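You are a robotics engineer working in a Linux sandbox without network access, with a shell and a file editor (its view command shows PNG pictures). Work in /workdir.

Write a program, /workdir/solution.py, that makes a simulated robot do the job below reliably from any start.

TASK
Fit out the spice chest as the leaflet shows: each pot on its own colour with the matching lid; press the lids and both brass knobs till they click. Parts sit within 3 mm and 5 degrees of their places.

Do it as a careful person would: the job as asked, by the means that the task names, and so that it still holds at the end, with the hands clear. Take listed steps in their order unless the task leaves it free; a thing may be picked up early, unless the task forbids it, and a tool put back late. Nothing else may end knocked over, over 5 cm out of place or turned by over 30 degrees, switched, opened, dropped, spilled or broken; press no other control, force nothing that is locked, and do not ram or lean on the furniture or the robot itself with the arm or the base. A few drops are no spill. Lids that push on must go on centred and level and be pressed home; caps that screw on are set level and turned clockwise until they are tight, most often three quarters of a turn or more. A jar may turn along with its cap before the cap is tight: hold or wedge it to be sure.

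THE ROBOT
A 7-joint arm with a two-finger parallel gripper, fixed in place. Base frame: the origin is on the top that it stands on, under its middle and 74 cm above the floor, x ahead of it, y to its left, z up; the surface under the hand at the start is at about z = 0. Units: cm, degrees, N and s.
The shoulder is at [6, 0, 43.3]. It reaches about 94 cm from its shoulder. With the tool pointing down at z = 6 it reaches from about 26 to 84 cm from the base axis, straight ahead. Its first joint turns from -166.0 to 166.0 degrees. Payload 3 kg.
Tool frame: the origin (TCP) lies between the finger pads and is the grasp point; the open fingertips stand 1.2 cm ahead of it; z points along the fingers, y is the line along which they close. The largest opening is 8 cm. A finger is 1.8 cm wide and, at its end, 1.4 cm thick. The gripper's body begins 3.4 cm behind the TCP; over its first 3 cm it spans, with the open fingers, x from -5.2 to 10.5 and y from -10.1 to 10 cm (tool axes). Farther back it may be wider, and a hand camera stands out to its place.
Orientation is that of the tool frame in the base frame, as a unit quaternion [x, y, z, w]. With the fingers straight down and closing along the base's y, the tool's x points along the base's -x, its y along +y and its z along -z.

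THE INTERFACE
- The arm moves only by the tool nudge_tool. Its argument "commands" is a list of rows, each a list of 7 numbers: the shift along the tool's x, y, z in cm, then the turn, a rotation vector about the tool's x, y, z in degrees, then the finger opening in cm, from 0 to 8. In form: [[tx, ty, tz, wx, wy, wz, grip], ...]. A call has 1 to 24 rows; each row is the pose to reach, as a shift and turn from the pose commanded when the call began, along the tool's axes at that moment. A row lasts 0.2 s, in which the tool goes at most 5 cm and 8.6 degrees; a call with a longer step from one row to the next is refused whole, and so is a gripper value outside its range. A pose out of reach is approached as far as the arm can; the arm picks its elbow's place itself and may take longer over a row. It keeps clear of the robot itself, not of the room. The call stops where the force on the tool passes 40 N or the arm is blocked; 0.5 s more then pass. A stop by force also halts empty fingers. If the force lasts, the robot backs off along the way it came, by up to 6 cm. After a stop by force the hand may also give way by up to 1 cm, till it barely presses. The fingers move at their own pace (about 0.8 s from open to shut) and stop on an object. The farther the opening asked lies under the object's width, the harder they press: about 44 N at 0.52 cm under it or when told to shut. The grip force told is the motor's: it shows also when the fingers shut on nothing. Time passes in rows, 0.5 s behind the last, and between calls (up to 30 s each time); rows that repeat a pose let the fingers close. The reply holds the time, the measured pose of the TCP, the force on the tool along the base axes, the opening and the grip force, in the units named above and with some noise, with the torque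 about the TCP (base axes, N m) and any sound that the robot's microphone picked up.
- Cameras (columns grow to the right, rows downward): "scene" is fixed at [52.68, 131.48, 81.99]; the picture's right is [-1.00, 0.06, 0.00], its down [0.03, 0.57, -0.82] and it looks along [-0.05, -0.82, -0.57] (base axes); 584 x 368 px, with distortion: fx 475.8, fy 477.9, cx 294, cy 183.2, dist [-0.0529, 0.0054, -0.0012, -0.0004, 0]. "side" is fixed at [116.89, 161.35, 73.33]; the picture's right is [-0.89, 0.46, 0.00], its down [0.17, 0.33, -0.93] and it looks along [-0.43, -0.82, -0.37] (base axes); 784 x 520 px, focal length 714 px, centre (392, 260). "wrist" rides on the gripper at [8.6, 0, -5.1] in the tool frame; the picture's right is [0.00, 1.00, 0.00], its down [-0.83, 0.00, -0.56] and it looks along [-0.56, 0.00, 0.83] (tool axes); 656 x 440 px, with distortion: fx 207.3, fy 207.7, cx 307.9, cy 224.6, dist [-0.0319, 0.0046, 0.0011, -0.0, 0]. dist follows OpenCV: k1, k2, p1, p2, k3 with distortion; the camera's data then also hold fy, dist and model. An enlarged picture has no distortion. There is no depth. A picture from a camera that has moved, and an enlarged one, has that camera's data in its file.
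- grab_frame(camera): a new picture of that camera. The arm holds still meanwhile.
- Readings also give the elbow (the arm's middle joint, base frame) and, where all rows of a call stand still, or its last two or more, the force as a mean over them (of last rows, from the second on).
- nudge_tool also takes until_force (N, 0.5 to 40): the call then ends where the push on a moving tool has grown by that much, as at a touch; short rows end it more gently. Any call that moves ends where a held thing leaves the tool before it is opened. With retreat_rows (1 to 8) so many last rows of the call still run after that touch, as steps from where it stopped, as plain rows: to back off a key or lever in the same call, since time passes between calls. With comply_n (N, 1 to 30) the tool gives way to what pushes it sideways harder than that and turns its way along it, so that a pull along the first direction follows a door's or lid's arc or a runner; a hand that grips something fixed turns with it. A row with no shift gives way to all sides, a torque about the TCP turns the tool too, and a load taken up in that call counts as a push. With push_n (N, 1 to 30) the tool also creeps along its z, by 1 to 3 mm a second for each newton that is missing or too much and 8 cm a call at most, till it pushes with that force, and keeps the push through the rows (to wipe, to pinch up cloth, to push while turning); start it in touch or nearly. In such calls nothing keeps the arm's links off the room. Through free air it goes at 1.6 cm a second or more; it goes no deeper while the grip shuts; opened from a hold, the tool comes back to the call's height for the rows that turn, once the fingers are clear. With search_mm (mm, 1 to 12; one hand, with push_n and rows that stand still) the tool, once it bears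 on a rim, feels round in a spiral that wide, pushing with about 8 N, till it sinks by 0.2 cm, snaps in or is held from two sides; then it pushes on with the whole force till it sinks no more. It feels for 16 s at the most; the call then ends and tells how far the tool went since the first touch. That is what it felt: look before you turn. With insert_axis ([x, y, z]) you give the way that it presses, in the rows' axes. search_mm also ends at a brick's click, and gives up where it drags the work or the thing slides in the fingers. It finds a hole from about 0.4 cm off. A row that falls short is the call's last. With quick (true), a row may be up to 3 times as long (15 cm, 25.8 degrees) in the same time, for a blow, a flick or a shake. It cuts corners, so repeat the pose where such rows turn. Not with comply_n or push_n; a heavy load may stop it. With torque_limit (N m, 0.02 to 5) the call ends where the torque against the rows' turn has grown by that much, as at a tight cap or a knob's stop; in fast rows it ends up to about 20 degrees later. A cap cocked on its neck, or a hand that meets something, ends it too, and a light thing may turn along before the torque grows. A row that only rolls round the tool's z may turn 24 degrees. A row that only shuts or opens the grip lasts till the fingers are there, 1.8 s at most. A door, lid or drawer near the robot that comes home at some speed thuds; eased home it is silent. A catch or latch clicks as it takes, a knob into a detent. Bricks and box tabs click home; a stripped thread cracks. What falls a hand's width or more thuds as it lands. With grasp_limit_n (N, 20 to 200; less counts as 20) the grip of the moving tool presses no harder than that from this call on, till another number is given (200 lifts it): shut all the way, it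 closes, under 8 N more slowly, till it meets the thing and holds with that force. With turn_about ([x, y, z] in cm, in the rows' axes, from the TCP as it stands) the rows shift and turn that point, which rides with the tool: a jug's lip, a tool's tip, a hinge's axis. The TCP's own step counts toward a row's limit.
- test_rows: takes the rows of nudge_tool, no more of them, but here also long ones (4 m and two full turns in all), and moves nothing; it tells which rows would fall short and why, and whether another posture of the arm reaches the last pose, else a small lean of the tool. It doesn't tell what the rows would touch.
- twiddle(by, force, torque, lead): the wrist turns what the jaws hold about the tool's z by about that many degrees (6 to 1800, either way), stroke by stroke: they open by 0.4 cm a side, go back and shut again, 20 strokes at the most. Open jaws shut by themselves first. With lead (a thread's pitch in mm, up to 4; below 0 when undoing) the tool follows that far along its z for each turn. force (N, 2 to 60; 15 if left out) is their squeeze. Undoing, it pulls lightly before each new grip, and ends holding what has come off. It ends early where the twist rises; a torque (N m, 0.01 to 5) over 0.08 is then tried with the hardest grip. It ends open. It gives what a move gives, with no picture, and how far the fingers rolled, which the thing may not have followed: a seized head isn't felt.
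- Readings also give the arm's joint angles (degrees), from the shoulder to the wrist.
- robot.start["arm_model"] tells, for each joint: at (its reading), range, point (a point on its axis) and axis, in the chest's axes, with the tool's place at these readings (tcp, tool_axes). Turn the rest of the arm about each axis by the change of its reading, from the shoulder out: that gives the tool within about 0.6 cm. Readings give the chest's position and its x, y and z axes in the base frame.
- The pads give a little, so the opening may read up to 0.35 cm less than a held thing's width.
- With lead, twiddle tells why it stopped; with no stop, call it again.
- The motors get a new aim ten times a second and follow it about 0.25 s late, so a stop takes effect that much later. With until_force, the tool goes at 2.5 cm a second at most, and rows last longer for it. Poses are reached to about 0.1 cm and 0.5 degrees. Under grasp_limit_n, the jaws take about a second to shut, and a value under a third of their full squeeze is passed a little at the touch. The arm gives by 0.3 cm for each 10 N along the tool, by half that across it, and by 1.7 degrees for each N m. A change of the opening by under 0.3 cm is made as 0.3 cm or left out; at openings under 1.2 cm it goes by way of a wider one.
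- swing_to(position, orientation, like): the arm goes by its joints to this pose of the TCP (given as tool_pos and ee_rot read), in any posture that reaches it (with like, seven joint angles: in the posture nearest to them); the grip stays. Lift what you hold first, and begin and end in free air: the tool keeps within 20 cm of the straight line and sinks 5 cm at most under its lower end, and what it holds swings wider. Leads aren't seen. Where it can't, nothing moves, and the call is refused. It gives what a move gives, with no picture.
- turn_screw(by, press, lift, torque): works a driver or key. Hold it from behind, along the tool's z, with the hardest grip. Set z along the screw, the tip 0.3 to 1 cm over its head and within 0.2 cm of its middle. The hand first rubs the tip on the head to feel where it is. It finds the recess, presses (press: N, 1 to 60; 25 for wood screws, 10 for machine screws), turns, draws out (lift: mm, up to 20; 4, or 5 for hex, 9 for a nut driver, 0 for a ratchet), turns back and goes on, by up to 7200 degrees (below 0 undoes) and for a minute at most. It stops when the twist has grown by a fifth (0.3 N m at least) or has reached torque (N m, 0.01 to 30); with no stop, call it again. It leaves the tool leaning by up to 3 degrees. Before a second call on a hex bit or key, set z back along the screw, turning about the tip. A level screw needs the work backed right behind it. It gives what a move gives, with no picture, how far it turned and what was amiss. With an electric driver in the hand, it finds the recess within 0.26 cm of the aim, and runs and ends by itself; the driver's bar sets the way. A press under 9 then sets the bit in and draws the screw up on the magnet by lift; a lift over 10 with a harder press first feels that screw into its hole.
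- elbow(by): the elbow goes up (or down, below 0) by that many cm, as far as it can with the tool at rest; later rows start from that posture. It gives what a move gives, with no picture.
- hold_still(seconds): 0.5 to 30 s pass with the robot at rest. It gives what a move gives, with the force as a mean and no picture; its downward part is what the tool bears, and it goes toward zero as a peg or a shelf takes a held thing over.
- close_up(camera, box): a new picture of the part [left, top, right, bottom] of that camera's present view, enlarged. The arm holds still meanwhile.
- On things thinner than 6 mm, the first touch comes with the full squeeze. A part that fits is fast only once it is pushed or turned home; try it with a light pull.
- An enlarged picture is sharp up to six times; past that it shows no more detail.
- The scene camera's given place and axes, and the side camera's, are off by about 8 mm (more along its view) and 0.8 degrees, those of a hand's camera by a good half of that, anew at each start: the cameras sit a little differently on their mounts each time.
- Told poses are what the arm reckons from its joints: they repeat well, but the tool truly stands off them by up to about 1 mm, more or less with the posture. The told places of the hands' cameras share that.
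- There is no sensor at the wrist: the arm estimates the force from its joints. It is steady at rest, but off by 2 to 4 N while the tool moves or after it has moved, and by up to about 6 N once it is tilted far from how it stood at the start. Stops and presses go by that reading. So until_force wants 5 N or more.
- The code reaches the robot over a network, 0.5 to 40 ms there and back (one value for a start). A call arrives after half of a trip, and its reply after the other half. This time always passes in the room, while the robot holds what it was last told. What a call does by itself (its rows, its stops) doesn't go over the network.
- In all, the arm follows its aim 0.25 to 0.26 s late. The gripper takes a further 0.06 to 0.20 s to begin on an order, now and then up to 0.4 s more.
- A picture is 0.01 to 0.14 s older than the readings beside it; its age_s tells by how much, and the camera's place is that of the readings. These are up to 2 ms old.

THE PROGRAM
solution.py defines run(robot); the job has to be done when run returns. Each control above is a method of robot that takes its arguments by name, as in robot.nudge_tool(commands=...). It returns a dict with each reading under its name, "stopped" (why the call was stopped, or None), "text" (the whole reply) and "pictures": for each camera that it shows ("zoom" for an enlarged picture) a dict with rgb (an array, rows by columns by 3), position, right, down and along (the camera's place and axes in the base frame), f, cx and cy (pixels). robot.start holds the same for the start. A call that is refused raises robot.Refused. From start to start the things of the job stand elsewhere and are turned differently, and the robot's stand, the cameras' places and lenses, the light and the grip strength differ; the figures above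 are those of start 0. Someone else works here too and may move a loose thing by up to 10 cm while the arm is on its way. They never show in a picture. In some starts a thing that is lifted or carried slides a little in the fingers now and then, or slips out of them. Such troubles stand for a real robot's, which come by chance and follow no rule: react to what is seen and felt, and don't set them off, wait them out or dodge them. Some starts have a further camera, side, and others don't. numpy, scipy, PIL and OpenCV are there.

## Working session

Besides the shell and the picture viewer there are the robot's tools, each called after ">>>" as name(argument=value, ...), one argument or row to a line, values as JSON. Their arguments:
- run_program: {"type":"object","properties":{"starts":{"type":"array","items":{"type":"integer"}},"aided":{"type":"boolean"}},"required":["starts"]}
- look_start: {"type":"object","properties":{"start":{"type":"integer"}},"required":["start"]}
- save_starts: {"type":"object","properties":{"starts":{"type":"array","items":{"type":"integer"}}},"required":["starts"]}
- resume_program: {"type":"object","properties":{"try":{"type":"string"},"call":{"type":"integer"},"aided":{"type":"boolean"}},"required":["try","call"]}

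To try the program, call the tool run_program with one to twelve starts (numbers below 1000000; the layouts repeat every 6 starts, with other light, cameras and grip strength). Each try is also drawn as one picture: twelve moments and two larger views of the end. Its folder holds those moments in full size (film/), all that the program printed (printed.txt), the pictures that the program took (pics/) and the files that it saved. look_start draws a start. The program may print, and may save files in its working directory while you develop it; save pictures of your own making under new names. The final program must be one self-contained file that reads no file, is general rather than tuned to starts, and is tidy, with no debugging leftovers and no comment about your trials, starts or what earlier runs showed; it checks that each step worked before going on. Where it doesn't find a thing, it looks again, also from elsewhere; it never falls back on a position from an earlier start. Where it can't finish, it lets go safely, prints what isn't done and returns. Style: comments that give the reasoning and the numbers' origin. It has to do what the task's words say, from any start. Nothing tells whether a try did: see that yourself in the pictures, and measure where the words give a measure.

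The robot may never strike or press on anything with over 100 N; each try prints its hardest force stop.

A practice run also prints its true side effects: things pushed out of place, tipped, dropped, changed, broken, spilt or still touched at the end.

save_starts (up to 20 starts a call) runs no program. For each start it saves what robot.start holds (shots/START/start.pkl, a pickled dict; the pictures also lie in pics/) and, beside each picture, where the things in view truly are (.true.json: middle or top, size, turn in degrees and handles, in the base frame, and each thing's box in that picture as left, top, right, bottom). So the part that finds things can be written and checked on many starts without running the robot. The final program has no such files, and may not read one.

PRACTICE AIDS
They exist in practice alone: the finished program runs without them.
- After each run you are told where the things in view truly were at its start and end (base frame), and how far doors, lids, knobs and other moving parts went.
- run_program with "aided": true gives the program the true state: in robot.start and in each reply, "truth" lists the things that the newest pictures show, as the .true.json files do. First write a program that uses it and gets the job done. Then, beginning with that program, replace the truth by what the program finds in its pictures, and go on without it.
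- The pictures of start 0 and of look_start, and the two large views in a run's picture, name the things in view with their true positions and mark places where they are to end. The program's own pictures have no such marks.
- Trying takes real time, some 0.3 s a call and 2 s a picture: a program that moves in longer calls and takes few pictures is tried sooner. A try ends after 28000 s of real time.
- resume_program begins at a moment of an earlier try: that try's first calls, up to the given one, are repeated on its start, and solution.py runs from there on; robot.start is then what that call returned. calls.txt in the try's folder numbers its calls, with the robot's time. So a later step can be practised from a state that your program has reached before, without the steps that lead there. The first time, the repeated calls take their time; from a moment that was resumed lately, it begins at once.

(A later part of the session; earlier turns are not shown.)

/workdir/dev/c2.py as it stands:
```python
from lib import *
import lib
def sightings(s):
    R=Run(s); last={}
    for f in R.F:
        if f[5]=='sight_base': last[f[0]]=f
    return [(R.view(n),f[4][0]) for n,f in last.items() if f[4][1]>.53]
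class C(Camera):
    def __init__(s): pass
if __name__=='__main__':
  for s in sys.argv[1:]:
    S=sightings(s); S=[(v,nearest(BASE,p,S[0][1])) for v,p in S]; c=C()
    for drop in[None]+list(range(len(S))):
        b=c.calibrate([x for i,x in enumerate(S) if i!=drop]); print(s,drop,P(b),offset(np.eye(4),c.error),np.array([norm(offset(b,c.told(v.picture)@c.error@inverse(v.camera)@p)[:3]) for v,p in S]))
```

```bash
cd /workdir && cat src/c_arm.py src/d_scene.py
```

```text
# --------------------------------------------------------------------------------------- arm

class Trouble(Exception):
    """A step didn't work out."""


class Arm:
    """The robot's controls, in terms of poses."""

    def __init__(self, robot):
        self.robot = robot
        model, chest = robot.start["arm_model"], np.array(robot.start["chest position"])
        self.zero, self.limits = np.array(model["at"]), np.array(model["range"])
        self.points = np.array(model["point"]) + chest
        self.axes = model["axis"] / norm(model["axis"], axis=1, keepdims=True)
        self.tcp = frame(model["tcp"] + chest,
                         Rotation.from_matrix(np.transpose(model["tool_axes"])).as_rotvec(degrees=True))
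        self.shoulder = self.points[0] * (1, 1, 0)
        self.clicked = False
        self.note(robot.start)
        self.grip = min(self.opening, 8.0)

    def note(self, reply, aim=None):
        """Keeps a reply's readings and the commanded pose, from which rows count. Tells whether the aim was reached."""
        self.pose = frame(reply["tool_pos"], Rotation.from_quat(reply["ee_rot"]).as_rotvec(degrees=True))
        self.joints, self.force = np.array(reply["joint angles"]), np.array(reply["force"])
        self.opening = reply["opening"]
        self.clicked |= any(sound in str(reply.get("heard")) for sound in ("snap", "click"))
        arrived = aim is not None and not reply["stopped"] and "out of reach" not in reply["text"]
        self.aim = aim if arrived else self.pose
        return arrived

    def forward(self, joints):
        """The tool's pose at these joint angles, with a point on each joint's axis and the axes."""
        link, points, axes = np.eye(4), [], []
        for point, axis, angle in zip(self.points, self.axes, joints - self.zero):
            points.append(apply(link, point))
            axes.append(link[:3, :3] @ axis)
            turn = frame(turn=axis * angle)
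            turn[:3, 3] = point - turn[:3, :3] @ point
            link = link @ turn
        return link @ self.tcp, np.array(points), np.array(axes)

    def posture(self, pose):
        """Joint angles for a pose with the elbow up, or None where it is out of comfortable reach."""
        bearing = heading(pose[:3, 3] - self.shoulder)
        low, high = self.limits[:, 0] + 3, self.limits[:, 1] - 3
        low[3] = 32                            # the elbow is straight at 27, and near that it can't steer
        middle = self.limits[6].mean()
        joints = np.array([bearing, 20, 0, 120, 0, 40, middle + wrap(bearing - yaw_of(pose) - middle)])
        ease = np.array([1, 1, 0.2, 1, 1, 1, 1])           # the third joint would tip the elbow sideways
        for _ in range(40):
            tool, points, axes = self.forward(joints)
            # A turn counts as the arc that it makes at the wrist's distance, 20 cm.
            miss = np.r_[pose[:3, 3] - tool[:3, 3], 20 * tool[:3, :3] @ np.radians(offset(tool, pose)[3:])]
            if norm(miss) < 0.02:
                return joints
            rates = np.r_[np.cross(axes, tool[:3, 3] - points).T, 20 * axes.T] * ease
            step = np.degrees(rates.T @ np.linalg.solve(rates @ rates.T + np.eye(6), miss)) * ease
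            joints = np.clip(joints + step * min(1, 20 / np.abs(step).max()), low, high)
        return None

    def strain(self, pose):
        """How awkward a pose is. With the elbow nearly shut or the forearm twisted, the arm drifts into odd postures."""
        joints = self.posture(pose)
        if joints is None:
            return np.inf
        folded, twisted = max(0, joints[3] - 154) / 5, joints[4] / 30
        return folded ** 2 + twisted ** 2 + abs(joints[6] - self.limits[6].mean()) / 500

    def swing(self, pose, joints=None):
        """Goes to a pose by turning all joints evenly. Tells whether it got there."""
        joints = self.posture(pose) if joints is None else joints
        if joints is None:
            raise Trouble("it is out of reach")
        halfway = (self.joints + joints) / 2
        # A wide arc would stray too far from the straight line, and be refused.
        if abs(joints[0] - self.joints[0]) > 70 and not self.swing(self.forward(halfway)[0], halfway):
            return False
        reply = self.robot.swing_to(position=pose[:3, 3].tolist(), like=joints.tolist(),
                                    orientation=Rotation.from_matrix(pose[:3, :3]).as_quat().tolist())
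        return self.note(reply, pose)

    def rows(self, poses):
        return [[*offset(self.aim, pose).tolist(), float(self.grip)] for pose in poses]

    def move(self, *corners, pace=3.0, **options):
        """Goes through the poses in straight lines, by `pace` cm a row at most. Tells whether it got there."""
        path = []
        for start, end in zip((self.aim, *corners), corners):
            step = offset(start, end)
            count = int(max(norm(step[:3]) / pace, norm(step[3:]) / 7)) + 1
            path += [start @ frame(step[:3] * k / count, step[3:] * k / count) for k in range(1, count + 1)]
        for first in range(0, len(path), 24):
            poses = path[first:first + 24]
            if not self.note(self.robot.nudge_tool(commands=self.rows(poses), **options), poses[-1]):
                return False
        return True

    def settle(self, pose):
        """Comes to a pose in free air. The joints stick in small steps, but come true to 0.2 mm out of a slow descent."""
        self.move(raised(pose, 0.5), pace=1.5)
        self.move(pose, pose, pace=0.1)
        self.aim = self.pose                   # so the next move makes good whatever is missing

    def can_reach(self, pose):
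        return "would fall short" not in self.robot.test_rows(commands=self.rows([pose]))

    def set_grip(self, grip, **options):
        self.grip = grip
        return self.move(self.aim, **options)

    @property
    def hand(self):
        return Thing(hand_shape(round(self.opening, 1)), self.pose)


class Camera:
    """The hand camera. `error` leads from its told pose to its true one."""

    def __init__(self, arm):
        self.arm, self.error = arm, np.eye(4)
        self.whole = arm.robot.start["pictures"]["wrist"]
        self.mount = inverse(arm.pose) @ self.told(self.whole)

    @staticmethod
    def told(picture):
        axes = np.transpose([picture["right"], picture["down"], picture["along"]])
        return frame(picture["position"], Rotation.from_matrix(axes).as_rotvec(degrees=True))

    @property
    def eye(self):
        return (self.arm.pose @ self.mount @ self.error)[:3, 3]

    def look(self, *things):
        """A new picture, enlarged to the things if any are given."""
        lens = Lens(self.whole, self.arm.pose @ self.mount @ self.error)
        box = None
        if things:
            pixels = lens.project(np.vstack([thing.skin for thing in things]))
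            low, high = pixels.min(axis=0), pixels.max(axis=0)
            # Past six times an enlarged picture gains no detail.
            half = max(1.4 * ((high - low) / lens.size).max(), 1 / 6) * lens.size / 2
            if half[0] < 0.4 * lens.size[0]:
                middle = np.clip((low + high) / 2, half, lens.size - half)
                box = np.r_[middle - half, middle + half].astype(int).tolist()
        robot = self.arm.robot
        reply = robot.close_up(camera="wrist", box=box) if box else robot.grab_frame(camera="wrist")
        picture = reply["pictures"]["zoom" if box else "wrist"]
        return View(picture, self.told(picture) @ self.error, self.arm.hand)

    def calibrate(self, sightings):
        """Finds the error that makes all views agree on one level base, and returns the base's pose.

        Each sighting is a view and the pose that the base seemed to have in it.
        """
        points, start = BASE.edges[::12, :3], sightings[0][1]

        def base(values):
            return upright(*start[:2, 3], 0, yaw_of(start)) @ upright(*values[6:])

        def misses(values):
            # The camera sits within some 0.5 cm and 0.5 degrees of its told place, the table at z = 0.
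            rows = [0.05 * values[:6], values[8:9] * 2]
            for view, seeming in sightings:
                seen = apply(inverse(view.camera) @ seeming, points)
                due = apply(inverse(self.told(view.picture) @ frame(values[:3], values[3:6])) @ base(values), points)
                rows.append((seen / norm(seen, axis=1, keepdims=True) * norm(due, axis=1, keepdims=True) - due).ravel())
            return np.concatenate(rows)

        result = least_squares(misses, np.zeros(10), loss="soft_l1", f_scale=0.05)
        if result.fun.std() > 0.08:
            raise Trouble("the views of the base don't agree")
        self.error = frame(result.x[:3], result.x[3:6])
        return base(result.x)


# ------------------------------------------------------------------------------------- scene

# The leaflet's order of the colours, with each one's red, green and blue against a mid grey.
COLOURS = {"brown": (0.85, 0.5, 0.35), "yellow": (1.6, 1.15, 0.2), "red": (1.4, 0.3, 0.25),
           "black": (0.35, 0.35, 0.35), "green": (0.4, 0.85, 0.35), "white": (1.7, 1.6, 1.5)}

FACES = {POT: ring(1.5, 3.0), LID: ring(1.6, 0.9)}      # where a pot's or lid's colour is read

# Shares of an outline that meet edges: a true fit has 0.6 to 0.9, a chance one under 0.45.
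FAINT, PLAIN = 0.4, 0.53

# Where the survey looks from: bearing from the work, distance from the shoulder's axis, lean.
# Far out it keeps to the work's own bearing, since walls may stand to either side.
OUTLOOKS = [(0, 48, 22), (8, 73, 12), (-35, 38, 30), (-70, 38, 30), (25, 38, 30), (-4, 74, 8),
            (0, 36, 40), (20, 70, 15), (-45, 45, 15), (65, 38, 30)]
OUTLOOK_HEIGHT = 31                           # over the leaflet's top, which is at 27


def tint(rgb, grey=1.0):
    """Brightness and two measures of hue against a grey; a sheen shortens these, but keeps their direction."""
    red, green, blue = np.log(np.divide(rgb, grey) + 0.1)
    hue = np.array([red - green, (red + green) / 2 - blue])
    return np.r_[np.max([red, green, blue]), hue / (norm(hue) + 0.25)]


def name_colours(tints, colours):
    """The best way to give each tint another of the colours."""
    costs = [[norm(seen - tint(COLOURS[colour])) ** 2 for colour in colours] for seen in tints]
    return [colours[column] for column in linear_sum_assignment(costs)[1]]


def read_tint(view, pose, face, grey, lightness=1.0):
    """The tint of a face against the grey round it, which takes out the light's strength and cast."""
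    face, grey = (np.median(view.colours(apply(pose, edges[:, :3])), axis=0) for edges in (face, grey))
    return tint(face, (grey + 1) / lightness)


def sight_base(view, middle, span):
    """The pose that the base seems to have to a camera that may sit 2 cm off along its view."""
    fits = [fit(view, BASE, guess, FREE, 0.8)
            for foot in (-1.8, -0.9, 0, 0.9, 1.8) for guess in guesses(view, BASE, middle, span, foot, 2)]
    if fits:
        pose, score, shown = fit(view, BASE, max(fits, key=lambda result: result[1])[0], FREE, 0.3)
        if score > PLAIN and shown > 0.7:
            return pose
    return None


class Scene:
    """Where the things are, and the ways of finding that out."""

    def __init__(self, arm):
        self.arm, self.camera = arm, Camera(arm)
        self.stand, self.leaflet = Thing(STAND, np.eye(4)), Thing(LEAFLET, name="leaflet")
        self.base, self.cover = Thing(BASE, name="base"), Thing(COVER, name="cover")
        self.dividers = [Thing(LONG, name="long divider"), Thing(SHORT, name="first short divider"),
                         Thing(SHORT, name="second short divider")]
        self.pots = {colour: Thing(POT, name=f"{colour} pot") for colour in COLOURS}
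        self.lids = {colour: Thing(LID, name=f"{colour} lid") for colour in COLOURS}
        self.knobs = [Thing(KNOB, name="first knob"), Thing(KNOB, name="second knob")]
        self.pins = [Thing(PIN, name="pin"), Thing(PIN, name="pin")]
        # Large things come first, so that their details aren't taken for small ones.
        self.things = [self.stand, self.base, *self.pins, self.leaflet, self.cover,
                       *self.dividers, *self.lids.values(), *self.pots.values(), *self.knobs]
        self.bearing, self.spots, self.tints = 0.0, {}, {}
        self.rack, self.fitted, self.free_spots = [], [*self.pins], []

    def known(self, *but):
        return [thing for thing in self.things if thing.pose is not None and thing not in but]

    def round(self, thing):
        """The other known things within a hand's breadth of one."""
        return [other for other in self.known(thing) if other.distance([thing.pose[:3, 3]])[0] < thing.shape.radius + 6]

    def missing(self):
        return [thing for thing in self.things if thing.pose is None]

    def overlook(self, bearing, distance, lean):
        """Rises straight up, swings to an outlook and takes a picture there."""
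        arm, bearing = self.arm, np.clip(bearing, -110, 110)       # the stand's post is at 138
        if arm.pose[2, 3] < OUTLOOK_HEIGHT - 1:
            arm.move(raised(arm.aim, OUTLOOK_HEIGHT - arm.aim[2, 3]))
        arm.swing(hand_pose(arm.shoulder + distance * toward(bearing) + OUTLOOK_HEIGHT * UP, bearing, lean))
        return self.camera.look()

    def find_base(self):
        """A first sighting of the base; the search starts where the room's camera is aimed."""
        room = self.arm.robot.start["pictures"]["scene"]
        aim = room["position"] - room["along"] * room["position"][2] / room["along"][2]
        for turn, distance, lean in OUTLOOKS:
            view = self.overlook(heading(aim - self.arm.shoulder) + turn, distance, lean)
            pose = sight_base(view, view.eye, 28)
            if pose is not None:
                return view, pose
        raise Trouble("the base isn't to be seen")

    def calibrate(self):
        """Looks at the base from several sides. That shows how the camera sits, and the spots' colours."""
        sightings = [self.find_base()]
        self.base.pose = self.camera.calibrate(sightings)
        middle = self.base.pose[:3, 3]
        self.bearing = heading(middle - self.arm.shoulder)
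        for turn, lean, height in ((0, 0, 16), (-80, 20, 19), (0, 34, 17), (80, 20, 19), (160, 10, 18)):
            self.arm.swing(hand_pose(middle + height * UP, self.bearing + turn, lean))
            view = self.camera.look(self.base)
            pose = sight_base(view, middle, 3)
            if pose is None:
                raise Trouble("the base isn't where it was")
            sightings.append((view, nearest(BASE, pose, self.base.pose)))
            self.base.pose = self.camera.calibrate(sightings)
        tints = [np.median([read_tint(view, pose, ring(1.3, FLOOR, *spot), ring(2.3, FLOOR, *spot), 1.2)
                            for view, pose in sightings], axis=0) for spot in SPOTS]
        self.spots = dict(zip(name_colours(tints, list(COLOURS)), SPOTS))
        for pin, side in zip(self.pins, SIDES):
            pin.pose = self.base.pose @ upright(side * PIN_X, 0, WALL_TOP + TAB)

    def is_free(self, thing):
        """Whether a thing could stand there without being inside a known one."""
        points = np.vstack([thing.skin, *(apply(thing.pose, solid.pose[:3, 3]) for solid in thing.shape.solids)])
        return all(other.distance(points).min() > -0.15 for other in self.known(thing)
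                   if apart(thing.pose, other.pose) < thing.shape.radius + other.shape.radius)

    def search(self, view, shape):
        """Finds missing things of one shape in a picture; each is proved in an enlarged one."""
        foot = RACK_FLOOR if shape in (LONG, SHORT) else 0
        reach, least_shown = (1.5, 0.4) if shape is LEAFLET else (0.5, 0.7)
        fits = [fit(view, shape, guess, STANDING, reach, self.known())
                for guess in guesses(view, shape, view.eye, 34, foot, 20, self.known())]
        for pose, score, shown in sorted(fits, key=lambda result: -result[1]):
            wanted = [thing for thing in self.missing() if thing.shape is shape]
            if wanted and score > 0.3 and shown > least_shown and self.is_free(Thing(shape, pose)):
                close = self.camera.look(Thing(shape, pose))
                pose, score, _ = fit(close, shape, pose, others=self.known())
                if score > PLAIN:
                    wanted[0].pose = pose
                    if shape in FACES:
                        self.tints[wanted[0]] = read_tint(close, pose, FACES[shape], ring(4.5, 0))

    def survey(self, *needed):
        """Looks from one outlook after another till nothing is missing."""
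        sought = self.missing()
        for turn, distance, lean in OUTLOOKS:
            if not self.missing():
                break
            view = self.overlook(self.bearing + turn, distance, lean)
            sought += self.review(view)
            for shape in dict.fromkeys(thing.shape for thing in self.missing()):
                self.search(view, shape)
        # Pots and lids were entered as they came; comparing them all tells best which is which.
        for kind in (self.pots, self.lids):
            found = {colour: thing for colour, thing in kind.items() if thing in sought and thing.pose is not None}
            poses, tints = [thing.pose for thing in found.values()], [self.tints[thing] for thing in found.values()]
            colours = [colour for colour, thing in kind.items() if thing in sought]
            for thing in found.values():
                thing.pose = None
            for colour, pose in zip(name_colours(tints, colours) if found else (), poses):
                kind[colour].pose = pose
        for thing in needed:
            if thing.pose is None:
                raise Trouble(f"the {thing.name} isn't to be seen")

    def review(self, view):
        """Strikes out the loose things that a picture ought to show but doesn't, and returns them."""
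        gone = []
        for thing in self.known(self.stand, self.leaflet, self.base, *self.rack, *self.fitted):
            if apart(thing.pose, view.camera) < 30:
                _, score, shown = fit(view, thing.shape, thing.pose, others=self.known(thing))
                if shown > 0.8 and score < FAINT and not self.locate(thing):
                    thing.pose = None
                    gone.append(thing)
        return gone

    def locate(self, thing, give=STANDING, reach=0.6):
        """Corrects a thing's pose from a new picture. False if that ought to show it there, but doesn't."""
        pose, score, shown = best_fit(self.camera.look(thing), thing.shape, thing.pose, give, reach, self.known(thing))
        if score > FAINT and shown > 0.2:
            thing.pose = pose
        return score > FAINT or shown <= 0.2

    def vacate(self, shape, pose):
        """Notes what a part leaves behind: its stretch of the rack, or a spot of bare table."""
        spot = upright(*pose[:2, 3], 0, yaw_of(pose))
        if shape in (LONG, SHORT):
            self.rack.append(Thing(RACK, spot))
            self.things.append(self.rack[-1])
        elif shape is not KNOB:
            self.free_spots.append(spot)
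```

```bash
cd /workdir && cat src/e_job.py; cat dev/wrap.py; cat dev/lib.py; cat lg sm sh
```

```text
# --------------------------------------------------------------------------------------- job

class Handling(NamedTuple):
    """How a kind of part is taken and put in."""
    width: float        # between the fingers
    opening: float      # of the fingers round it
    tips: float         # the fingertips' height over the part's foot
    ledges: tuple       # the heights over its seat at which it can catch on something
    slack: float        # how exactly it has to be lined up
    leans: tuple        # the hand's leans that may be used


LEANS = (0, -3, -10, 10, -20, 20, -28, 28, 35, 42, 48, 54)
HANDLING = {
    LONG: Handling(0.5, 2.0, 1.8, (2.2,), 0.04, (0,)),
    SHORT: Handling(0.5, 2.0, 1.8, (3.2, 2.2, 1.6), 0.04, (0,)),
    POT: Handling(4.8, 6.0, 3.6, (3.2,), 0.07, LEANS),
    LID: Handling(1.6, 3.0, 1.05, (0.6,), 0.05, LEANS),
    COVER: Handling(2.2, 3.8, 5.7, (4.3, 1.8), 0.08, (0, 10, -10)),
    KNOB: Handling(1.8, 3.2, 0.75, (PIN_HEIGHT,), 0.05, LEANS),
}
NUDGES = [(0, 0), (2, 0), (-2, 0), (0, 2), (0, -2), (3, 3), (-3, -3), (3, -3), (-3, 3), (6, 0), (-6, 0), (0, 0)]
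AWKWARD = 8.0           # a saving in cost that is worth setting a thing down and taking it anew
TOUCH = 9.0             # the force reading is off by up to 6 N
STAND_OFF = 7.0         # from this far back the hand camera has the grasp point in mid picture


class Job:
    def __init__(self, robot):
        self.arm = Arm(robot)
        self.scene = Scene(self.arm)
        self.load = self.hold = None

    # Planning

    def crowding(self, tool, opening, but=None):
        """How hemmed in the hand is; infinite where it is too near something."""
        skin = hand_shape(round(opening, 1)).skin
        points, margins = apply(tool, skin), np.where(skin[:, 2] > -3.3, 0.15, 0.45)
        gaps = [points[:, 2]] + [thing.distance(points) for thing in self.scene.known(but)
                                 if apart(thing.pose, tool) < thing.shape.radius + 16]
        nearness = np.array([(margins / np.maximum(gap, 0.01)).max() for gap in gaps])
        return nearness @ nearness if nearness.max() < 1 else np.inf

    def effort(self, tool, opening, thing):
        """The cost of working on a thing with the hand there, and of drawing back from it."""
        back = tool @ frame((0, 0, -STAND_OFF))
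        crowding = self.crowding(tool, opening, thing)
        if np.isinf(crowding) or np.isinf(self.crowding(back, opening, thing)):
            return np.inf
        eye = (tool @ self.scene.camera.mount)[:3, 3]
        blind = any(other.shape.hides(other.pose, [tool[:3, 3]], eye, 0) for other in self.scene.known(thing)
                    if apart(other.pose, tool) < other.shape.radius + 9)
        return 4 * crowding + 10 * blind + max(self.arm.strain(tool), self.arm.strain(back))

    def placings(self, thing, hold, seat):
        """The best turn of a seat for a thing that is held so, with its cost."""
        how = HANDLING[thing.shape]
        seats = [seat @ upright(0, 0, 0, turn) for turn in range(0, 360, thing.shape.period or 15)]
        costs = [self.effort(seat @ inverse(hold), how.opening, thing) for seat in seats]
        return min(costs), seats[np.argmin(costs)]

    def grasps(self, thing, lean):
        """The ways of taking a thing with that lean: the tool's pose on it, the hold, the extra cost."""
        how, camera = HANDLING[thing.shape], self.scene.camera
        sin, cos = np.sin(np.radians(lean)), np.cos(np.radians(lean))
        # The pads' middle (0.3 past the TCP) lies on the part's axis, their lowest corner at `tips`.
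        tool, rolls = hand_pose((0.3 * sin, 0, how.tips + 1.2 * cos + 0.9 * abs(sin)), 0, lean), (0,)
        if thing.shape in (LONG, SHORT):
            # With its end just past the camera, a divider shows exactly where that end is. Next
            # to the leaflet the hand rolls away, and the divider leans over in its rack.
            tool[0, 3] = (camera.mount @ camera.error)[0, 3] + 0.5 - thing.shape.radius
            rolls = (0, -4, 4, -7, 7, -10, 10)
        turned = [upright(0, 0, 0, turn) @ tool for turn in range(0, 360, thing.shape.period or 15)]
        return [(frame(turn=(roll, 0, 0)) @ tool, inverse(tool), abs(roll) / 4) for tool in turned for roll in rolls]

    def options(self, thing, seat, refused=()):
        """Rows of cost, grasp and hold that serve both to take a thing and to put it in, the best first."""
        how, options = HANDLING[thing.shape], []
        for lean in how.leans:
            lean_cost = max(lean / 12, -lean / 5)          # leaning back, the camera sees things too flatly
            if any(option[0] < lean_cost + 0.5 for option in options):
                continue
            cost, grasp, hold = min(((extra + self.effort(thing.pose @ grasp, how.opening, thing), grasp, hold)
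                                     for grasp, hold, extra in self.grasps(thing, lean)), key=lambda option: option[0])
            if np.isfinite(cost) and all(norm(offset(thing.pose @ grasp, tool)) > 2 for tool in refused):
                options.append((lean_cost + cost + self.placings(thing, hold, seat)[0], grasp, hold))
        return sorted((option for option in options if np.isfinite(option[0])), key=lambda option: option[0])

    def plan(self, thing, seat, refused=()):
        options = self.options(thing, seat, refused)
        if not options:
            raise Trouble("there is no room for the hand")
        log('PLAN', thing.name, P(thing.pose), np.array([o[0] for o in options]), P(thing.pose @ options[0][1]))
        return options[0][1:]

    # Moving

    def travel(self, goal):
        """Swings the hand to a pose by the lowest way that passes well clear of everything."""
        arm, things = self.arm, self.scene.known(self.load)
        skin = arm.hand.shape.skin[::3]
        if self.load:
            skin = np.vstack([skin, apply(self.hold, self.load.shape.skin[::2])])

        def gaps(joints):
            points = apply(arm.forward(joints)[0], skin)
            lowest = points[:, 2].min()
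            return np.array([lowest] + [thing.distance(points).min() if thing.pose[2, 3] + thing.shape.height + 3 > lowest
                                        else 3 for thing in things])

        def over(pose, level):
            """A posture above a pose; near the stand it lies farther out, where the arm is folded less tightly."""
            pose = raised(pose, max(0, level - pose[2, 3]))
            postures = (arm.posture(frame(out * toward(heading(pose[:3, 3] - arm.shoulder))) @ pose) for out in range(0, 20, 3))
            return next((joints for joints in postures if joints is not None and joints[3] < 158), None)

        last = arm.posture(goal)
        if last is None:
            raise Trouble("it is out of reach")
        # Where the way begins or ends close to something, it only must not come much closer.
        margins = np.minimum(2.0, 0.7 * np.minimum(gaps(arm.joints), gaps(last)) - 0.1)
        for level in (0, *range(10, 40, 3)):
            way = [arm.joints, *(over(pose, level) for pose in (arm.pose, goal) if pose[2, 3] < level), last]
            if all(joints is not None for joints in way) and all(
                    (gaps(joints) > margins).all() for leg in zip(way, way[1:]) for joints in np.linspace(*leg, 25)):
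                log('   way', level)
                if all(arm.swing(arm.forward(joints)[0], joints) for joints in way[1:-1]) and arm.swing(goal, last):
                    return
                break
        raise Trouble("there is no clear way")

    def draw_back(self):
        self.arm.move(self.arm.aim @ frame((0, 0, -STAND_OFF)))

    def reach_for(self, thing, seat):
        """Brings the open fingers round a thing, and returns how it will sit in them."""
        arm, scene = self.arm, self.scene
        refused = []
        for _ in range(6):
            scene.survey(thing)
            grasp, hold = self.plan(thing, seat, refused)
            planned = thing.pose
            arm.set_grip(HANDLING[thing.shape].opening)
            self.travel(planned @ grasp @ frame((0, 0, -STAND_OFF)))
            # Someone may have moved it, or its neighbours, since it was last seen.
            if scene.review(scene.camera.look()):
                continue
            if not scene.locate(thing):
                thing.pose = None
            elif apart(planned, thing.pose) > 0.6:
                continue
            elif not arm.can_reach(thing.pose @ grasp):
                refused.append(planned @ grasp)
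            elif arm.move(thing.pose @ grasp @ frame((0, 0, -3.5)), thing.pose @ grasp, pace=0.5, until_force=12) \
                    and scene.locate(thing, NEARLY_STANDING):
                return hold
            else:
                self.draw_back()
            log('NOTE retry reach', thing.name, P(thing.pose))
        raise Trouble("the fingers can't get round it")

    def take(self, thing, seat):
        arm = self.arm
        self.hold = self.first_hold = self.reach_for(thing, seat)
        self.load, self.origin = thing, thing.pose
        arm.set_grip(0)
        self.see_hold()
        # Low things may stand under the stand's plate, so they leave the way the hand came.
        lifted = raised(arm.aim, 0.4 if thing.shape in (LID, KNOB) else STAND_OFF)
        arm.move(lifted, lifted @ frame((0, 0, -STAND_OFF * (thing.shape in (LID, KNOB)))), pace=1.5)
        self.scene.vacate(thing.shape, self.origin)
        self.see_hold()

    def see_hold(self):
        """Looks how the load sits in the fingers."""
        thing, tool, camera = self.load, self.arm.pose, self.scene.camera
        if self.arm.opening < HANDLING[thing.shape].width / 2:
            raise Trouble("it slipped out of the fingers")
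        thing.pose = tool @ self.first_hold
        if thing.shape in (LONG, SHORT):
            pose, slid = fit_held_divider(camera.look, thing.shape, thing.pose, camera.eye), True
        else:
            pose, slid = fit_held(camera.look(thing), thing.shape, thing.pose, self.scene.round(thing))
        thing.pose, self.hold = pose, inverse(tool) @ pose
        log('HOLD', offset(np.eye(4), self.hold @ inverse(self.first_hold)), P(pose))
        if slid:
            self.first_hold = self.hold

    def line_up(self, seat, height):
        """Brings the load, as it is seen in the fingers, upright to that height over its seat."""
        thing = self.load
        seat = nearest(thing.shape, seat, thing.pose)
        for _ in range(4):
            self.arm.settle(raised(seat, height) @ inverse(self.hold))
            self.see_hold()
            foot = thing.shape.skin[thing.shape.skin[:, 2] < 0.1]
            miss = norm((apply(seat, foot) - apply(thing.pose, foot))[:, :2], axis=1).max()
            log('MISS %.3f' % miss, offset(thing.pose, seat))
            if miss < HANDLING[thing.shape].slack and tilt_of(thing.pose) < 1.5:
                break

    def height_over(self, seat):
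        """How far the load's highest-standing part still is from its seat."""
        return (self.load.skin[:, 2] - self.load.shape.skin[:, 2]).max() - seat[2, 3]

    def lower(self, seat, height):
        """Feels its way down till the load is at that height over the seat, or touches."""
        arm = self.arm
        drop = self.load.pose[2, 3] - seat[2, 3] - height
        goal = raised(arm.aim, -drop)
        # A stop takes 0.3 s and a touch grows by 10 N a millimetre, so the last stretch goes slowly.
        if drop < 0.9 or arm.move(raised(goal, 0.7), pace=0.2, until_force=TOUCH):
            arm.move(goal, pace=0.07, until_force=TOUCH)
        self.see_hold()

    def sink(self, seat, ledges):
        """Lowers the load past each ledge. Where it catches, it is lifted and offered again a little aside."""
        slack, ahead = HANDLING[self.load.shape].slack, ledges
        for x, y in NUDGES:
            self.line_up(seat @ upright(x * slack, y * slack), max(ahead, default=0) + 0.3)
            for ledge in ahead:
                self.lower(seat, ledge - 0.4)
                log('LEDGE', ledge, '%.2f' % (self.height_over(seat) - ledge))
                if self.height_over(seat) > ledge - 0.15:
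                    break
            else:
                self.lower(seat, -0.2)
                log('LEFT %.2f' % self.height_over(seat))
                if self.height_over(seat) < 0.45:
                    return
            ahead = [ledge for ledge in ledges if ledge < self.height_over(seat) + 0.3] or ledges[-1:]
            self.arm.move(raised(self.arm.aim, max(ahead, default=0) + 0.7 - self.height_over(seat)), pace=0.5)
        raise Trouble("it won't go in")

    def press(self):
        """Pushes straight down, harder each time, till it clicks. A push fit takes up to 25 N."""
        for force in (16, 28, 36):
            if not self.arm.clicked:
                # The arm gives by 0.3 cm for each 10 N, and eases off by itself after a stop.
                self.arm.move(raised(self.arm.aim, -0.5 - 0.03 * force), pace=0.07, until_force=force)

    def let_go(self):
        arm = self.arm
        if arm.force[2] > TOUCH:               # else the hand would spring down as the fingers open
            arm.move(raised(arm.aim, arm.force[2] / 150), pace=0.05)
        arm.set_grip(HANDLING[self.load.shape].opening)
        self.load = None
        self.draw_back()

    def put(self, anchor, place):
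        """Puts the load at its place on the anchor."""
        thing, how = self.load, HANDLING[self.load.shape]
        over = raised(self.placings(thing, self.hold, anchor.pose @ place)[1], how.ledges[0]) @ inverse(self.hold)
        self.travel(over @ frame((0, 0, -STAND_OFF)))
        self.see_hold()
        if not self.scene.locate(anchor, NEARLY_LEVEL):
            raise Trouble(f"the {anchor.name} isn't where it was")
        self.arm.move(raised(over, self.arm.aim[2, 3] - over[2, 3]))
        self.arm.clicked = False
        self.sink(anchor.pose @ place, how.ledges)
        if thing.shape in (LID, KNOB):
            self.press()
            log('NOTE click', self.arm.clicked)
        self.let_go()
        thing.pose = anchor.pose @ place
        self.scene.locate(thing, FREE)
        log('SEATED', thing.name, offset(anchor.pose @ place, thing.pose))
        thing.pose = upright(*thing.pose[:2, 3], (anchor.pose @ place)[2, 3], yaw_of(thing.pose))
        self.scene.fitted.append(thing)

    def set_down(self, spot):
        """Stands the load on a free spot."""
        cost, spot = self.placings(self.load, self.hold, spot)
        if not np.isfinite(cost):
            raise Trouble("there is nowhere to stand it")
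        thing = self.load
        self.travel(raised(spot, 3) @ inverse(self.hold))
        self.see_hold()
        self.sink(spot, ())
        self.let_go()
        thing.pose = spot

    def least_cost(self, thing, pose, seat):
        """What it would cost to bring a thing from that pose to a seat."""
        standing, thing.pose = thing.pose, pose
        options = self.options(thing, seat) if self.scene.is_free(thing) or pose is standing else []
        thing.pose = standing
        return options[0][0] if options else np.inf

    def bring_out(self, thing, seat):
        """Where no grasp suits both its place and its seat, first moves a thing to where another has stood."""
        direct = self.least_cost(thing, thing.pose, seat)
        # The arm is most at ease some 42 cm from its shoulder.
        spots = sorted(self.scene.free_spots, key=lambda spot: abs(norm(spot[:3, 3] - self.arm.shoulder) - 42))
        for spot in spots[:5] if direct > AWKWARD else ():
            if max(self.least_cost(thing, thing.pose, spot), self.least_cost(thing, spot, seat)) + AWKWARD < direct:
                log('NOTE bring out', direct, P(spot))
                self.take(thing, spot)
                self.set_down(spot)
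                return

    def fit_in(self, thing, anchor, place):
        for _ in range(3):
            try:
                self.scene.survey(thing)
                self.bring_out(thing, anchor.pose @ place)
                self.take(thing, anchor.pose @ place)
                self.put(anchor, place)
                return
            except (Trouble, self.arm.robot.Refused) as trouble:
                log('TROUBLE', thing.name, trouble, P(self.arm.pose), self.arm.opening)
                print('TROUBLE', thing.name, trouble)
                if self.load and self.arm.opening > HANDLING[thing.shape].width / 2:
                    raise
                self.load = thing.pose = None
                self.arm.set_grip(4)
                log('NOTE view', self.scene.camera.look().n)
                self.arm.move(raised(self.arm.aim, 8))
                self.scene.camera.look()
        raise Trouble("no")

    def steps(self):
        scene = self.scene
        steps = [(scene.dividers[0], scene.base, upright(0, 0, FLOOR))]
        steps += [(thing, scene.base, upright(s * PITCH / 2, 0, FLOOR, 90)) for thing, s in zip(scene.dividers[1:], SIDES)]
        steps += [(scene.pots[colour], scene.base, upright(*scene.spots[colour], FLOOR)) for colour in COLOURS]
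        steps += [(scene.lids[colour], scene.pots[colour], upright(0, 0, POT_HEIGHT - PLUG)) for colour in COLOURS]
        steps += [(scene.cover, scene.base, upright(0, 0, WALL_TOP))]
        return steps + [(knob, pin, np.eye(4)) for knob, pin in zip(scene.knobs, scene.pins)]


def run(robot):
    job = Job(robot)
    scene = job.scene
    scene.calibrate()
    log('CAL', offset(np.eye(4), scene.camera.error), scene.spots)
    scene.survey(*scene.things)
    for t in scene.things: log('THING', t.name, P(t.pose))
    for thing, anchor, place in job.steps():
        job.fit_in(thing, anchor, place)

# ======== dev wrapper
import pickle, time, traceback, os
np.set_printoptions(precision=2, suppress=True, linewidth=220)
def log(*a):
    with open('log.txt','a') as f: print(*a,file=f)
def P(p):
    if p is None: return 'None'
    if p[2,2]<0: return '(%.2f %.2f %.2f y%.1f l%.1f)'%(*p[:3,3],wrap(yaw_of(p)),np.degrees(np.arcsin(p[2,0])))
    return '(%.2f %.2f %.2f y%.2f t%.1f)'%(*p[:3,3],wrap(yaw_of(p)),tilt_of(p))
def _nm(s): return next((k for k,v in globals().items() if v is s),'?')
_V=[]; _F=[]
_vi=View.__init__
def _vinit(self,picture,camera,hand):
    _vi(self,picture,camera,hand); self.n=len(_V)
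    _V.append(dict({k:v for k,v in picture.items() if k!='rgb'},png=cv2.imencode('.png',picture['rgb'])[1],camera=camera,tool=hand.pose,opening=_R.op))
View.__init__=_vinit
def _wrapfit(_fit):
  def fit(view,shape,pose,*a,**k):
    r=_fit(view,shape,pose,*a,**k)
    who=[f.name for f in traceback.extract_stack(limit=4)][:-1]; who=[w for w in who if w[0]!='<'][-1]
    if who=='best_fit' or who=='fit_held' and _fit.__name__=='fit': return r
    kk=dict(zip(('give','reach','others','pivot'),a),**k); kk['others']=[(_nm(o.shape),o.pose) for o in kk.get('others',())]
    _F.append((view.n,_nm(shape),pose,kk,r,who))
    if not(who in('fit_held','fit_held_divider') or who in('search','sight_base') and (view.dist.any() or who=='sight_base') or who=='review' and (r[1]>.45 or r[2]<.8)): log('   fit v%d'%view.n,who,_nm(shape),P(r[0]),'s%.2f v%.2f'%r[1:],'d',offset(pose,r[0]))
    return r
  return fit
fit=_wrapfit(fit); best_fit=_wrapfit(best_fit)
class _Rob:
    def __init__(s,r): s.r=r; s.start=r.start; s.Refused=r.Refused; s.op=8; s.n=0
    def __getattr__(s,name):
        def f(**k):
            s.n+=1
            try: r=getattr(s.r,name)(**k)
            except s.Refused as e: log('  #%d REFUSED'%s.n,name,e); raise
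            if 'tool_pos' in r and name not in('grab_frame','close_up'):
                s.op=r['opening']; p=frame(r['tool_pos'],Rotation.from_quat(r['ee_rot']).as_rotvec(degrees=True))
                ex={a:b for a,b in r.items() if not a.startswith(('joints allow','mean ','stop')) and a not in('stopped','text','time_s','tool_pos','ee_rot','force','moment','opening','gripper_force','joint angles','elbow','chest position','chest axes','pictures','truth')}
                log('  #%d'%s.n,name[:5],len(k.get('commands',())),{a:b for a,b in k.items() if a not in('commands','position','orientation','like')} or '',P(p),'F',r['force'],'M',r['moment'],'op',r['opening'],r['gripper_force'],'t',r['time_s'],np.round(r['joint angles']).astype(int) if name=='swing_to' else '',(r['stopped'] or '').replace('stopped in ','').replace('the force on the tool changed by as much','touch')[:44],ex or '')
                with open('texts.txt','a') as g: print('#%d'%s.n,r['text'],file=g)
            elif name=='test_rows': log('  #%d test'%s.n,r['text'][:150])
            return r
        return f
_run=run
def run(robot):
    global _R
    _R=_Rob(robot); t=time.time()
    try: _run(_R)
    except Exception: log(traceback.format_exc()); print(traceback.format_exc().splitlines()[-1])
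    log('real %.0f cpu %.0f views %d'%(time.time()-t,time.process_time(),len(_V)))
    for i in range(0,len(_V),20): pickle.dump(_V[i:i+20],open('views%03d.pkl'%i,'wb'))
    pickle.dump(_F,open('fits.pkl','wb'))
import pickle,time,json,sys,glob
exec(''.join(open(f).read() for f in sorted(glob.glob('/workdir/src/*.py'))))
from mlib import save
np.set_printoptions(precision=2,suppress=True,linewidth=200)
def P(p):
    if p[2,2]<0: return '(%.2f %.2f %.2f y%.1f l%.1f)'%(*p[:3,3],wrap(yaw_of(p)),np.degrees(np.arcsin(p[2,0])))
    return '(%.2f %.2f %.2f y%.2f t%.1f)'%(*p[:3,3],wrap(yaw_of(p)),tilt_of(p))
def log(*a): print(*a)
View.n=0
class Run:
    def __init__(s,d):
        s.d=sorted(glob.glob(f'/workdir/runs/*_start{d}'))[-1] if '_' not in str(d) else '/workdir/runs/'+d
        s.F=pickle.load(open(s.d+'/fits.pkl','rb')); s.c={}
    def view(s,n):
        k=n//20*20
        if k not in s.c: s.c[k]=pickle.load(open(s.d+'/views%03d.pkl'%k,'rb'))
        p=s.c[k][n-k]; return View(dict(p,rgb=cv2.imdecode(p['png'],1)),p['camera'],Thing(hand_shape(round(p['opening'],1)),p['tool']))
    def args(s,f): return dict(f[3],others=[Thing(globals()[a],b) for a,b in f[3]['others']])
def draw(v,items,txt='',gain=1.3):
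    im=np.clip(v.rgb*gain,0,255).astype(np.uint8)
    for sh,p,t,oth in items:
        e=sh.outline(p,v.eye); e=e[v.shows(e[:,:3],oth)]
        for u in v.project(e[:,:3]): cv2.circle(im,(int(round(u[0])),int(round(u[1]))),0 if v.dist.any() else 1,(0,255,255),-1)
        cv2.putText(im,t,tuple(int(a) for a in v.project(p[:3,3])),0,.5,(255,0,255))
    cv2.putText(im,txt,(4,16),0,.6,(255,255,0),2)
    return im
#!/bin/bash
cat $(ls -d /workdir/runs/*_start$1 | tail -1)/${2:-log.txt}
#!/bin/bash
/workdir/lg $1 | grep -E '^(PLAN|MISS|LEDGE|LEFT|SEATED|TROUBLE|NOTE)' | awk '/^MISS/{printf "M%.0f ",$2*100;next} /^LEDGE/{printf "L%s ",$3;next} /^LEFT/{printf "left%s,%s ",$2,$3;next} /^PLAN/{printf "P%s ",$NF;next} {print}' | tr -s ' '
#!/bin/bash
sed -e "s/{'until_force': np.float64(\([0-9]*\)[.0-9]*)}/u\1/" -e "s/{'until_force': \([0-9]*\)[.0-9]*}/u\1/" -e 's/ as was asked; the commanded.*line,\?//' -e 's/ as was asked; the commanded *//' -e 's/ t [0-9.]* / /' -e 's/, / /g' -e 's/ M \[[^]]*\]//' | tr -s ' ' | cut -c1-${1:-150}
```

```bash
cd /workdir && cat dev/c3.py; cat dev/ed.py; ls dev runs | tr '\n' ' '
```

```text
from c2 import *
for s in sys.argv[1:]:
    S=sightings(s); S=[(v,nearest(BASE,p,S[0][1])) for v,p in S]; c=C()
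    b=c.calibrate(S)
    O=np.array([offset(b,c.told(v.picture)@c.error@inverse(v.camera)@p) for v,p in S])
    print(s,'age',np.array([v.picture.get('age_s') for v,p in S]),''.join('wz'[not v.dist.any()] for v,p in S),'res',norm(O[:,:3],axis=1),'rot',norm(O[:,3:],axis=1),'meantilt',O[:,3:5].mean(0))
    if s in('15','0'): print(O)
def sub(p,*pairs):
    p='/workdir/'+p
    s=open(p).read()
    for a,b in zip(pairs[::2],pairs[1::2]):
        assert s.count(a)==1,(p,a,s.count(a)); s=s.replace(a,b)
    open(p,'w').write(s)
def between(p,a,b,new):
    p='/workdir/'+p
    s=open(p).read(); i=s.index(a); j=s.index(b,i+1) if b else len(s)
    open(p,'w').write(s[:i]+new+s[j:])
dev: base0.py c1.py c2.py c3.py d1.py e1.py e2.py e3.py e4.py e5.py e6.py ed.py f1.py k1.py k2.py k3.py k4.py lib.py m1.py m2.py m3.py m4.py m5.py m6.py m7.py m8.py m9.py mlib.py plantest.py q.py q2.py q3.py q4.py r1.py show.py t1.py wrap.py x1.py x2.py x20.py x5.npy  runs: 002_start5 003_start5 004_start1 004_start14 004_start4 004_start5 004_start6 004_start9 005_start5 006_start1 006_start14 006_start9 007_start14 008_start14 009_start14 010_start14 011_start1 011_start14 012_start1 012_start14 013_start14 014_start14 015_start14 015_start4 016_start1 016_start14 016_start4 017_start0 017_start10 017_start11 017_start12 017_start13 017_start15 017_start16 017_start17 017_start2 017_start3 017_start5 017_start7 018_x16 
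```

```bash
cd /workdir && cat dev/c2.py; cat dev/show.py; cat dev/x20.py; cat dev/plantest.py; cd dev; python3 c3.py 0 3 15 7 2>&1 | cut -c1-250
```

```text
from lib import *
import lib
def sightings(s):
    R=Run(s); last={}
    for f in R.F:
        if f[5]=='sight_base': last[f[0]]=f
    return [(R.view(n),f[4][0]) for n,f in last.items() if f[4][1]>.53]
class C(Camera):
    def __init__(s): pass
if __name__=='__main__':
  for s in sys.argv[1:]:
    S=sightings(s); S=[(v,nearest(BASE,p,S[0][1])) for v,p in S]; c=C()
    for drop in[None]+list(range(len(S))):
        b=c.calibrate([x for i,x in enumerate(S) if i!=drop]); print(s,drop,P(b),offset(np.eye(4),c.error),np.array([norm(offset(b,c.told(v.picture)@c.error@inverse(v.camera)@p)[:3]) for v,p in S]))
# show.py NCOL scale start:view[,view] ...   (suffix r = raw)
from lib import *
import lib
ims=[]
for a in sys.argv[3:]:
    s,vs=a.split(':'); R=Run(s)
    for n in vs.split(','):
        raw=n.endswith('r'); n=int(n.rstrip('r')); last={}
        for f in R.F:
            if f[0]==n and f[1]!='?': last[(f[1],tuple((f[4][0][:2,3]/3).round()))]=f
        im=draw(R.view(n),[] if raw else [(getattr(lib,f[1]),f[4][0],'%s %.2f'%(f[1],f[4][1]),R.args(f)['others']) for f in last.values()],f'{s}:{n}')
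        ims.append(cv2.resize(im,None,fx=float(sys.argv[2]),fy=float(sys.argv[2]),interpolation=cv2.INTER_AREA))
save('a',ims,int(sys.argv[1]))
def _run(robot):
    r=robot.nudge_tool(commands=[[0,0,.6*k,0,0,0,6] for k in (1,2,3,4)])
    r=robot.nudge_tool(commands=[[0,0,0,0,0,0,0]]); robot.grab_frame(camera='wrist')
    r=robot.nudge_tool(commands=[[0,0,-1.4*k,0,0,0,0] for k in (1,2,3,4,5,5)]); print(r['opening'],r['stopped'],r['tool_pos']); robot.grab_frame(camera='wrist')
    r=robot.nudge_tool(commands=[[2*k,0,0,0,0,0,0] for k in range(1,9)]); print(r['opening'],r['stopped'],r['tool_pos']); robot.grab_frame(camera='wrist')
import lib
from lib import *
from t1 import mk
import t1,os
FAST=os.environ.get('FAST')
lib.log=lambda *a:print(*a) if 'knob' in a[1] else None
for s in map(int,sys.argv[1:]):
    class Rb: start=pickle.load(open(f'shots/{s}/start.pkl','rb'))
    job=Job(Rb); S=job.scene
    T={(t['name'],str(t['centre'])):t for c in glob.glob(f'shots/{s}/pics/*.true.json') for t in json.load(open(c))['things']}.values()
    sh=iter(S.dividers[1:])
    for t in T:
        n=t['name']; yaw=[v for k,v in t.items() if 'yaw' in k or 'turn' in k][0]
        th=S.base if 'base' in n else S.cover if 'cover' in n else S.dividers[0] if 'long' in n else next(sh) if 'short' in n else (S.lids if 'lid' in n else S.pots)[n.split()[0]]
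        th.pose=upright(*t['centre'][:2],.5*('divider' in n),yaw)
    L=pickle.load(open(f'runs/004_start{s}/log.pkl','rb')); v=mk(L[3])
    b=sight_base(v,S.base.pose[:3,3],3); v.camera=S.base.pose@inverse(nearest(BASE,b,S.base.pose))@v.camera
    S.leaflet.pose=fit(v,LEAFLET,guesses(v,LEAFLET,v.eye,40,0,1)[0],reach=1.5)[0]
    for k,p in zip(S.knobs+[S.lids['yellow']],{0:[(19.5,7.5),(31,-15),(28,-8)],1:[(-2.9,-21.8),(-6.2,-27.4),(2.7,-26.1)],2:[(19.6,-11.4),(25.8,-12.9),(27.8,-6.8)],3:[(16.5,6.6),(26,-15.5),(28,-8)],4:[(15.5,6),(16.8,-5),(28,-8)],5:[(6.9,-14.8),(9.3,-36.4),(10,-24)]}[s%6]): k.pose=upright(*p)
    S.spots=dict(red=(-6.5,3.25),yellow=(0,3.25),brown=(6.5,3.25),white=(-6.5,-3.25),green=(0,-3.25),black=(6.5,-3.25))
    out=[]; t0=time.time()
    for th,an,pl in job.steps():
        seat=an.pose@pl
        if th.shape in (POT,LID) and FAST: th.pose=seat; continue
        try:
            g,h=job.plan(th,seat); g=th.pose@g; c,seat=job.placings(th,h,seat); op=HANDLING[th.shape].opening
            out.append('%s l%.0f%s c%.2f/%.2f'%(th.name,np.degrees(np.arcsin(g[2,0])),' roll%.0f'%np.degrees(g[2,1]) if th.shape.period else '',job.crowding(g,op,th),job.crowding(seat@inverse(h),op,th)))
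        except Trouble as e: out.append(th.name+' FAIL')
        th.pose=seat
    print(s,'%.0fs'%(time.time()-t0),'; '.join(out))
0 age [0.03 0.05 0.04 0.05 0.03 0.04] wwzwzw res [0.05 0.09 0.04 0.06 0.03 0.07] rot [0.11 0.07 0.47 0.11 0.42 0.79] meantilt [0.14 0.12]
[[-0.    0.02 -0.04  0.11 -0.04  0.01]
 [ 0.03 -0.01 -0.08 -0.01 -0.06 -0.02]
 [-0.    0.04 -0.01 -0.3   0.34  0.11]
 [ 0.02 -0.01  0.05  0.07 -0.07  0.02]
 [ 0.03 -0.    0.01  0.42 -0.01 -0.07]
 [-0.07  0.01  0.01  0.55  0.57 -0.04]]
3 age [0.04 0.03 0.03] wwz res [0.02 0.01 0.04] rot [0.24 0.33 0.26] meantilt [0.22 0.14]
15 age [0.09 0.09 0.08 0.1  0.1  0.08] wwzwzw res [0.05 0.02 0.1  0.09 0.08 0.08] rot [0.08 0.14 0.28 0.42 0.47 0.37] meantilt [-0.05 -0.12]
[[ 0.01  0.04 -0.03 -0.05 -0.05 -0.01]
 [-0.01  0.    0.01  0.11 -0.04 -0.06]
 [-0.09 -0.04  0.01 -0.18  0.21 -0.05]
 [-0.02  0.03 -0.08 -0.35 -0.03  0.22]
 [ 0.07  0.02  0.03 -0.01 -0.46 -0.08]
 [ 0.04 -0.07  0.03  0.19 -0.32 -0.05]]
7 age [0.03 0.03 0.05 0.04 0.05 0.05] wwzwzz res [0.08 0.02 0.03 0.02 0.02 0.03] rot [0.32 0.02 0.24 0.04 0.13 0.2 ] meantilt [0.04 0.03]
```

```bash
cd /workdir/dev && python3 show.py 3 0.7 0:182r 16:129r,152r; cd ..; ./lg 0 | grep -n -A12 TROUBLE | ./sh 170 | head -30
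```

```text
441:TROUBLE white pot it slipped out of the fingers (57.46 54.08 10.38 y90.0 l-0.2) 0.09
442- #309 nudge 1 (57.50 54.11 10.36 y90.0 l-0.0) F [-1.6 -0.4 -0.8] op 4.0 0.2 
443-NOTE view 159
444- #311 nudge 3 (57.48 54.09 18.32 y90.1 l0.1) F [-1.2 0.8 -0.9] op 4.0 0.0 
445- #313 nudge 5 (57.43 54.10 31.01 y90.0 l-0.0) F [0.0 0.4 -0.7] op 4.0 0.1 
446- #314 swing 0 (49.26 20.79 31.00 y25.6 l21.8) F [0.8 0.9 -0.7] op 4.0 0.0 [ 26 10 0 122 0 70 0] 
447- fit v162 search POT (57.06 52.19 -0.00 y0.00 t0.0) s0.48 v1.00 d [ 0.14 -0.01 -0. -0. -0. 0. ]
448- #317 swing 0 (66.77 40.48 30.97 y33.5 l12.2) F [-0.8 0.5 -0.1] op 4.0 0.0 [33 51 1 57 -1 84 0] 
449- fit v164 search POT (57.50 53.02 0.00 y0.00 t0.0) s0.78 v1.00 d [-0.02 0.09 0. 0. -0. 0. ]
450-PLAN white pot (57.50 53.02 0.00 y0.00 t0.0) [1.55 2.27 2.27] (57.50 53.02 4.80 y90.0 l-0.0)
451- #320 nudge 1 (66.78 40.45 30.98 y33.5 l12.2) F [-0.9 0.3 -0.1] op 6.0 0.1 
452- way 0
453- #321 swing 0 (57.52 53.04 11.80 y89.8 l-0.2) F [-0.4 0.4 -0.9] op 6.0 0.1 [ 45 59 1 74 -1 47 -44] 
--
462:TROUBLE white pot it slipped out of the fingers (57.57 53.02 11.67 y89.8 l0.1) 0.53
463- #330 nudge 1 (57.54 53.01 11.67 y89.9 l0.2) F [1.2 1.0 -0.6] op 4.0 0.1 
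464-NOTE view 169
465- #332 nudge 3 (57.58 52.99 19.59 y89.8 l0.2) F [0.1 0.4 -0.6] op 4.0 0.0 
466- #334 nudge 4 (57.52 53.01 30.98 y89.8 l0.2) F [-0.3 -0.4 -0.3] op 4.0 0.0 
467- #335 swing 0 (49.24 20.73 31.00 y25.8 l22.0) F [0.0 1.5 -0.6] op 4.0 0.0 [ 27 10 -1 122 0 70 0] 
468- #337 swing 0 (66.72 40.51 31.05 y33.6 l12.2) F [0.4 -0.5 -0.9] op 4.0 0.1 [32 51 3 57 -2 84 1] 
469- fit v173 search POT (59.03 45.18 0.00 y0.00 t0.0) s0.27 v1.00 d [ 0.04 -0.11 0. -0. 0. 0. ]
470- fit v174 search POT (59.17 44.64 0.00 y-0.00 t0.0) s0.30 v1.00 d [ 0.01 0.08 0. 0. -0. 0. ]
471- #341 swing 0 (43.45 -6.19 31.06 y-9.4 l30.0) F [-0.3 -0.2 -0.8] op 4.0 0.0 [ -6 -1 -4 136 0 74 0] 
472- #343 swing 0 (33.14 -26.59 31.03 y-44.5 l29.7) F [-0.3 0.5 -0.5] op 4.0 0.1 [-23 -1 -22 136 0 74 0] 
473- #345 swing 0 (43.94 1.97 31.04 y3.0 l30.1) F [1.0 -0.2 -0.7] op 4.0 0.1 [ 1 -1 2 136 0 75 0] 
474- #346 swing 0 (30.01 29.32 31.03 y50.8 l30.1) F [1.1 1.2 -0.7] op 4.0 0.1 [ 25 -1 26 136 0 74 0] 
--
485:TROUBLE white pot the white pot isn't to be seen (5.53 38.02 31.00 y90.7 l30.0) 4.0
486- #363 nudge 1 (5.53 38.02 31.00 y90.7 l30.0) F [0.9 0.8 0.4] op 4.0 0.0 
```

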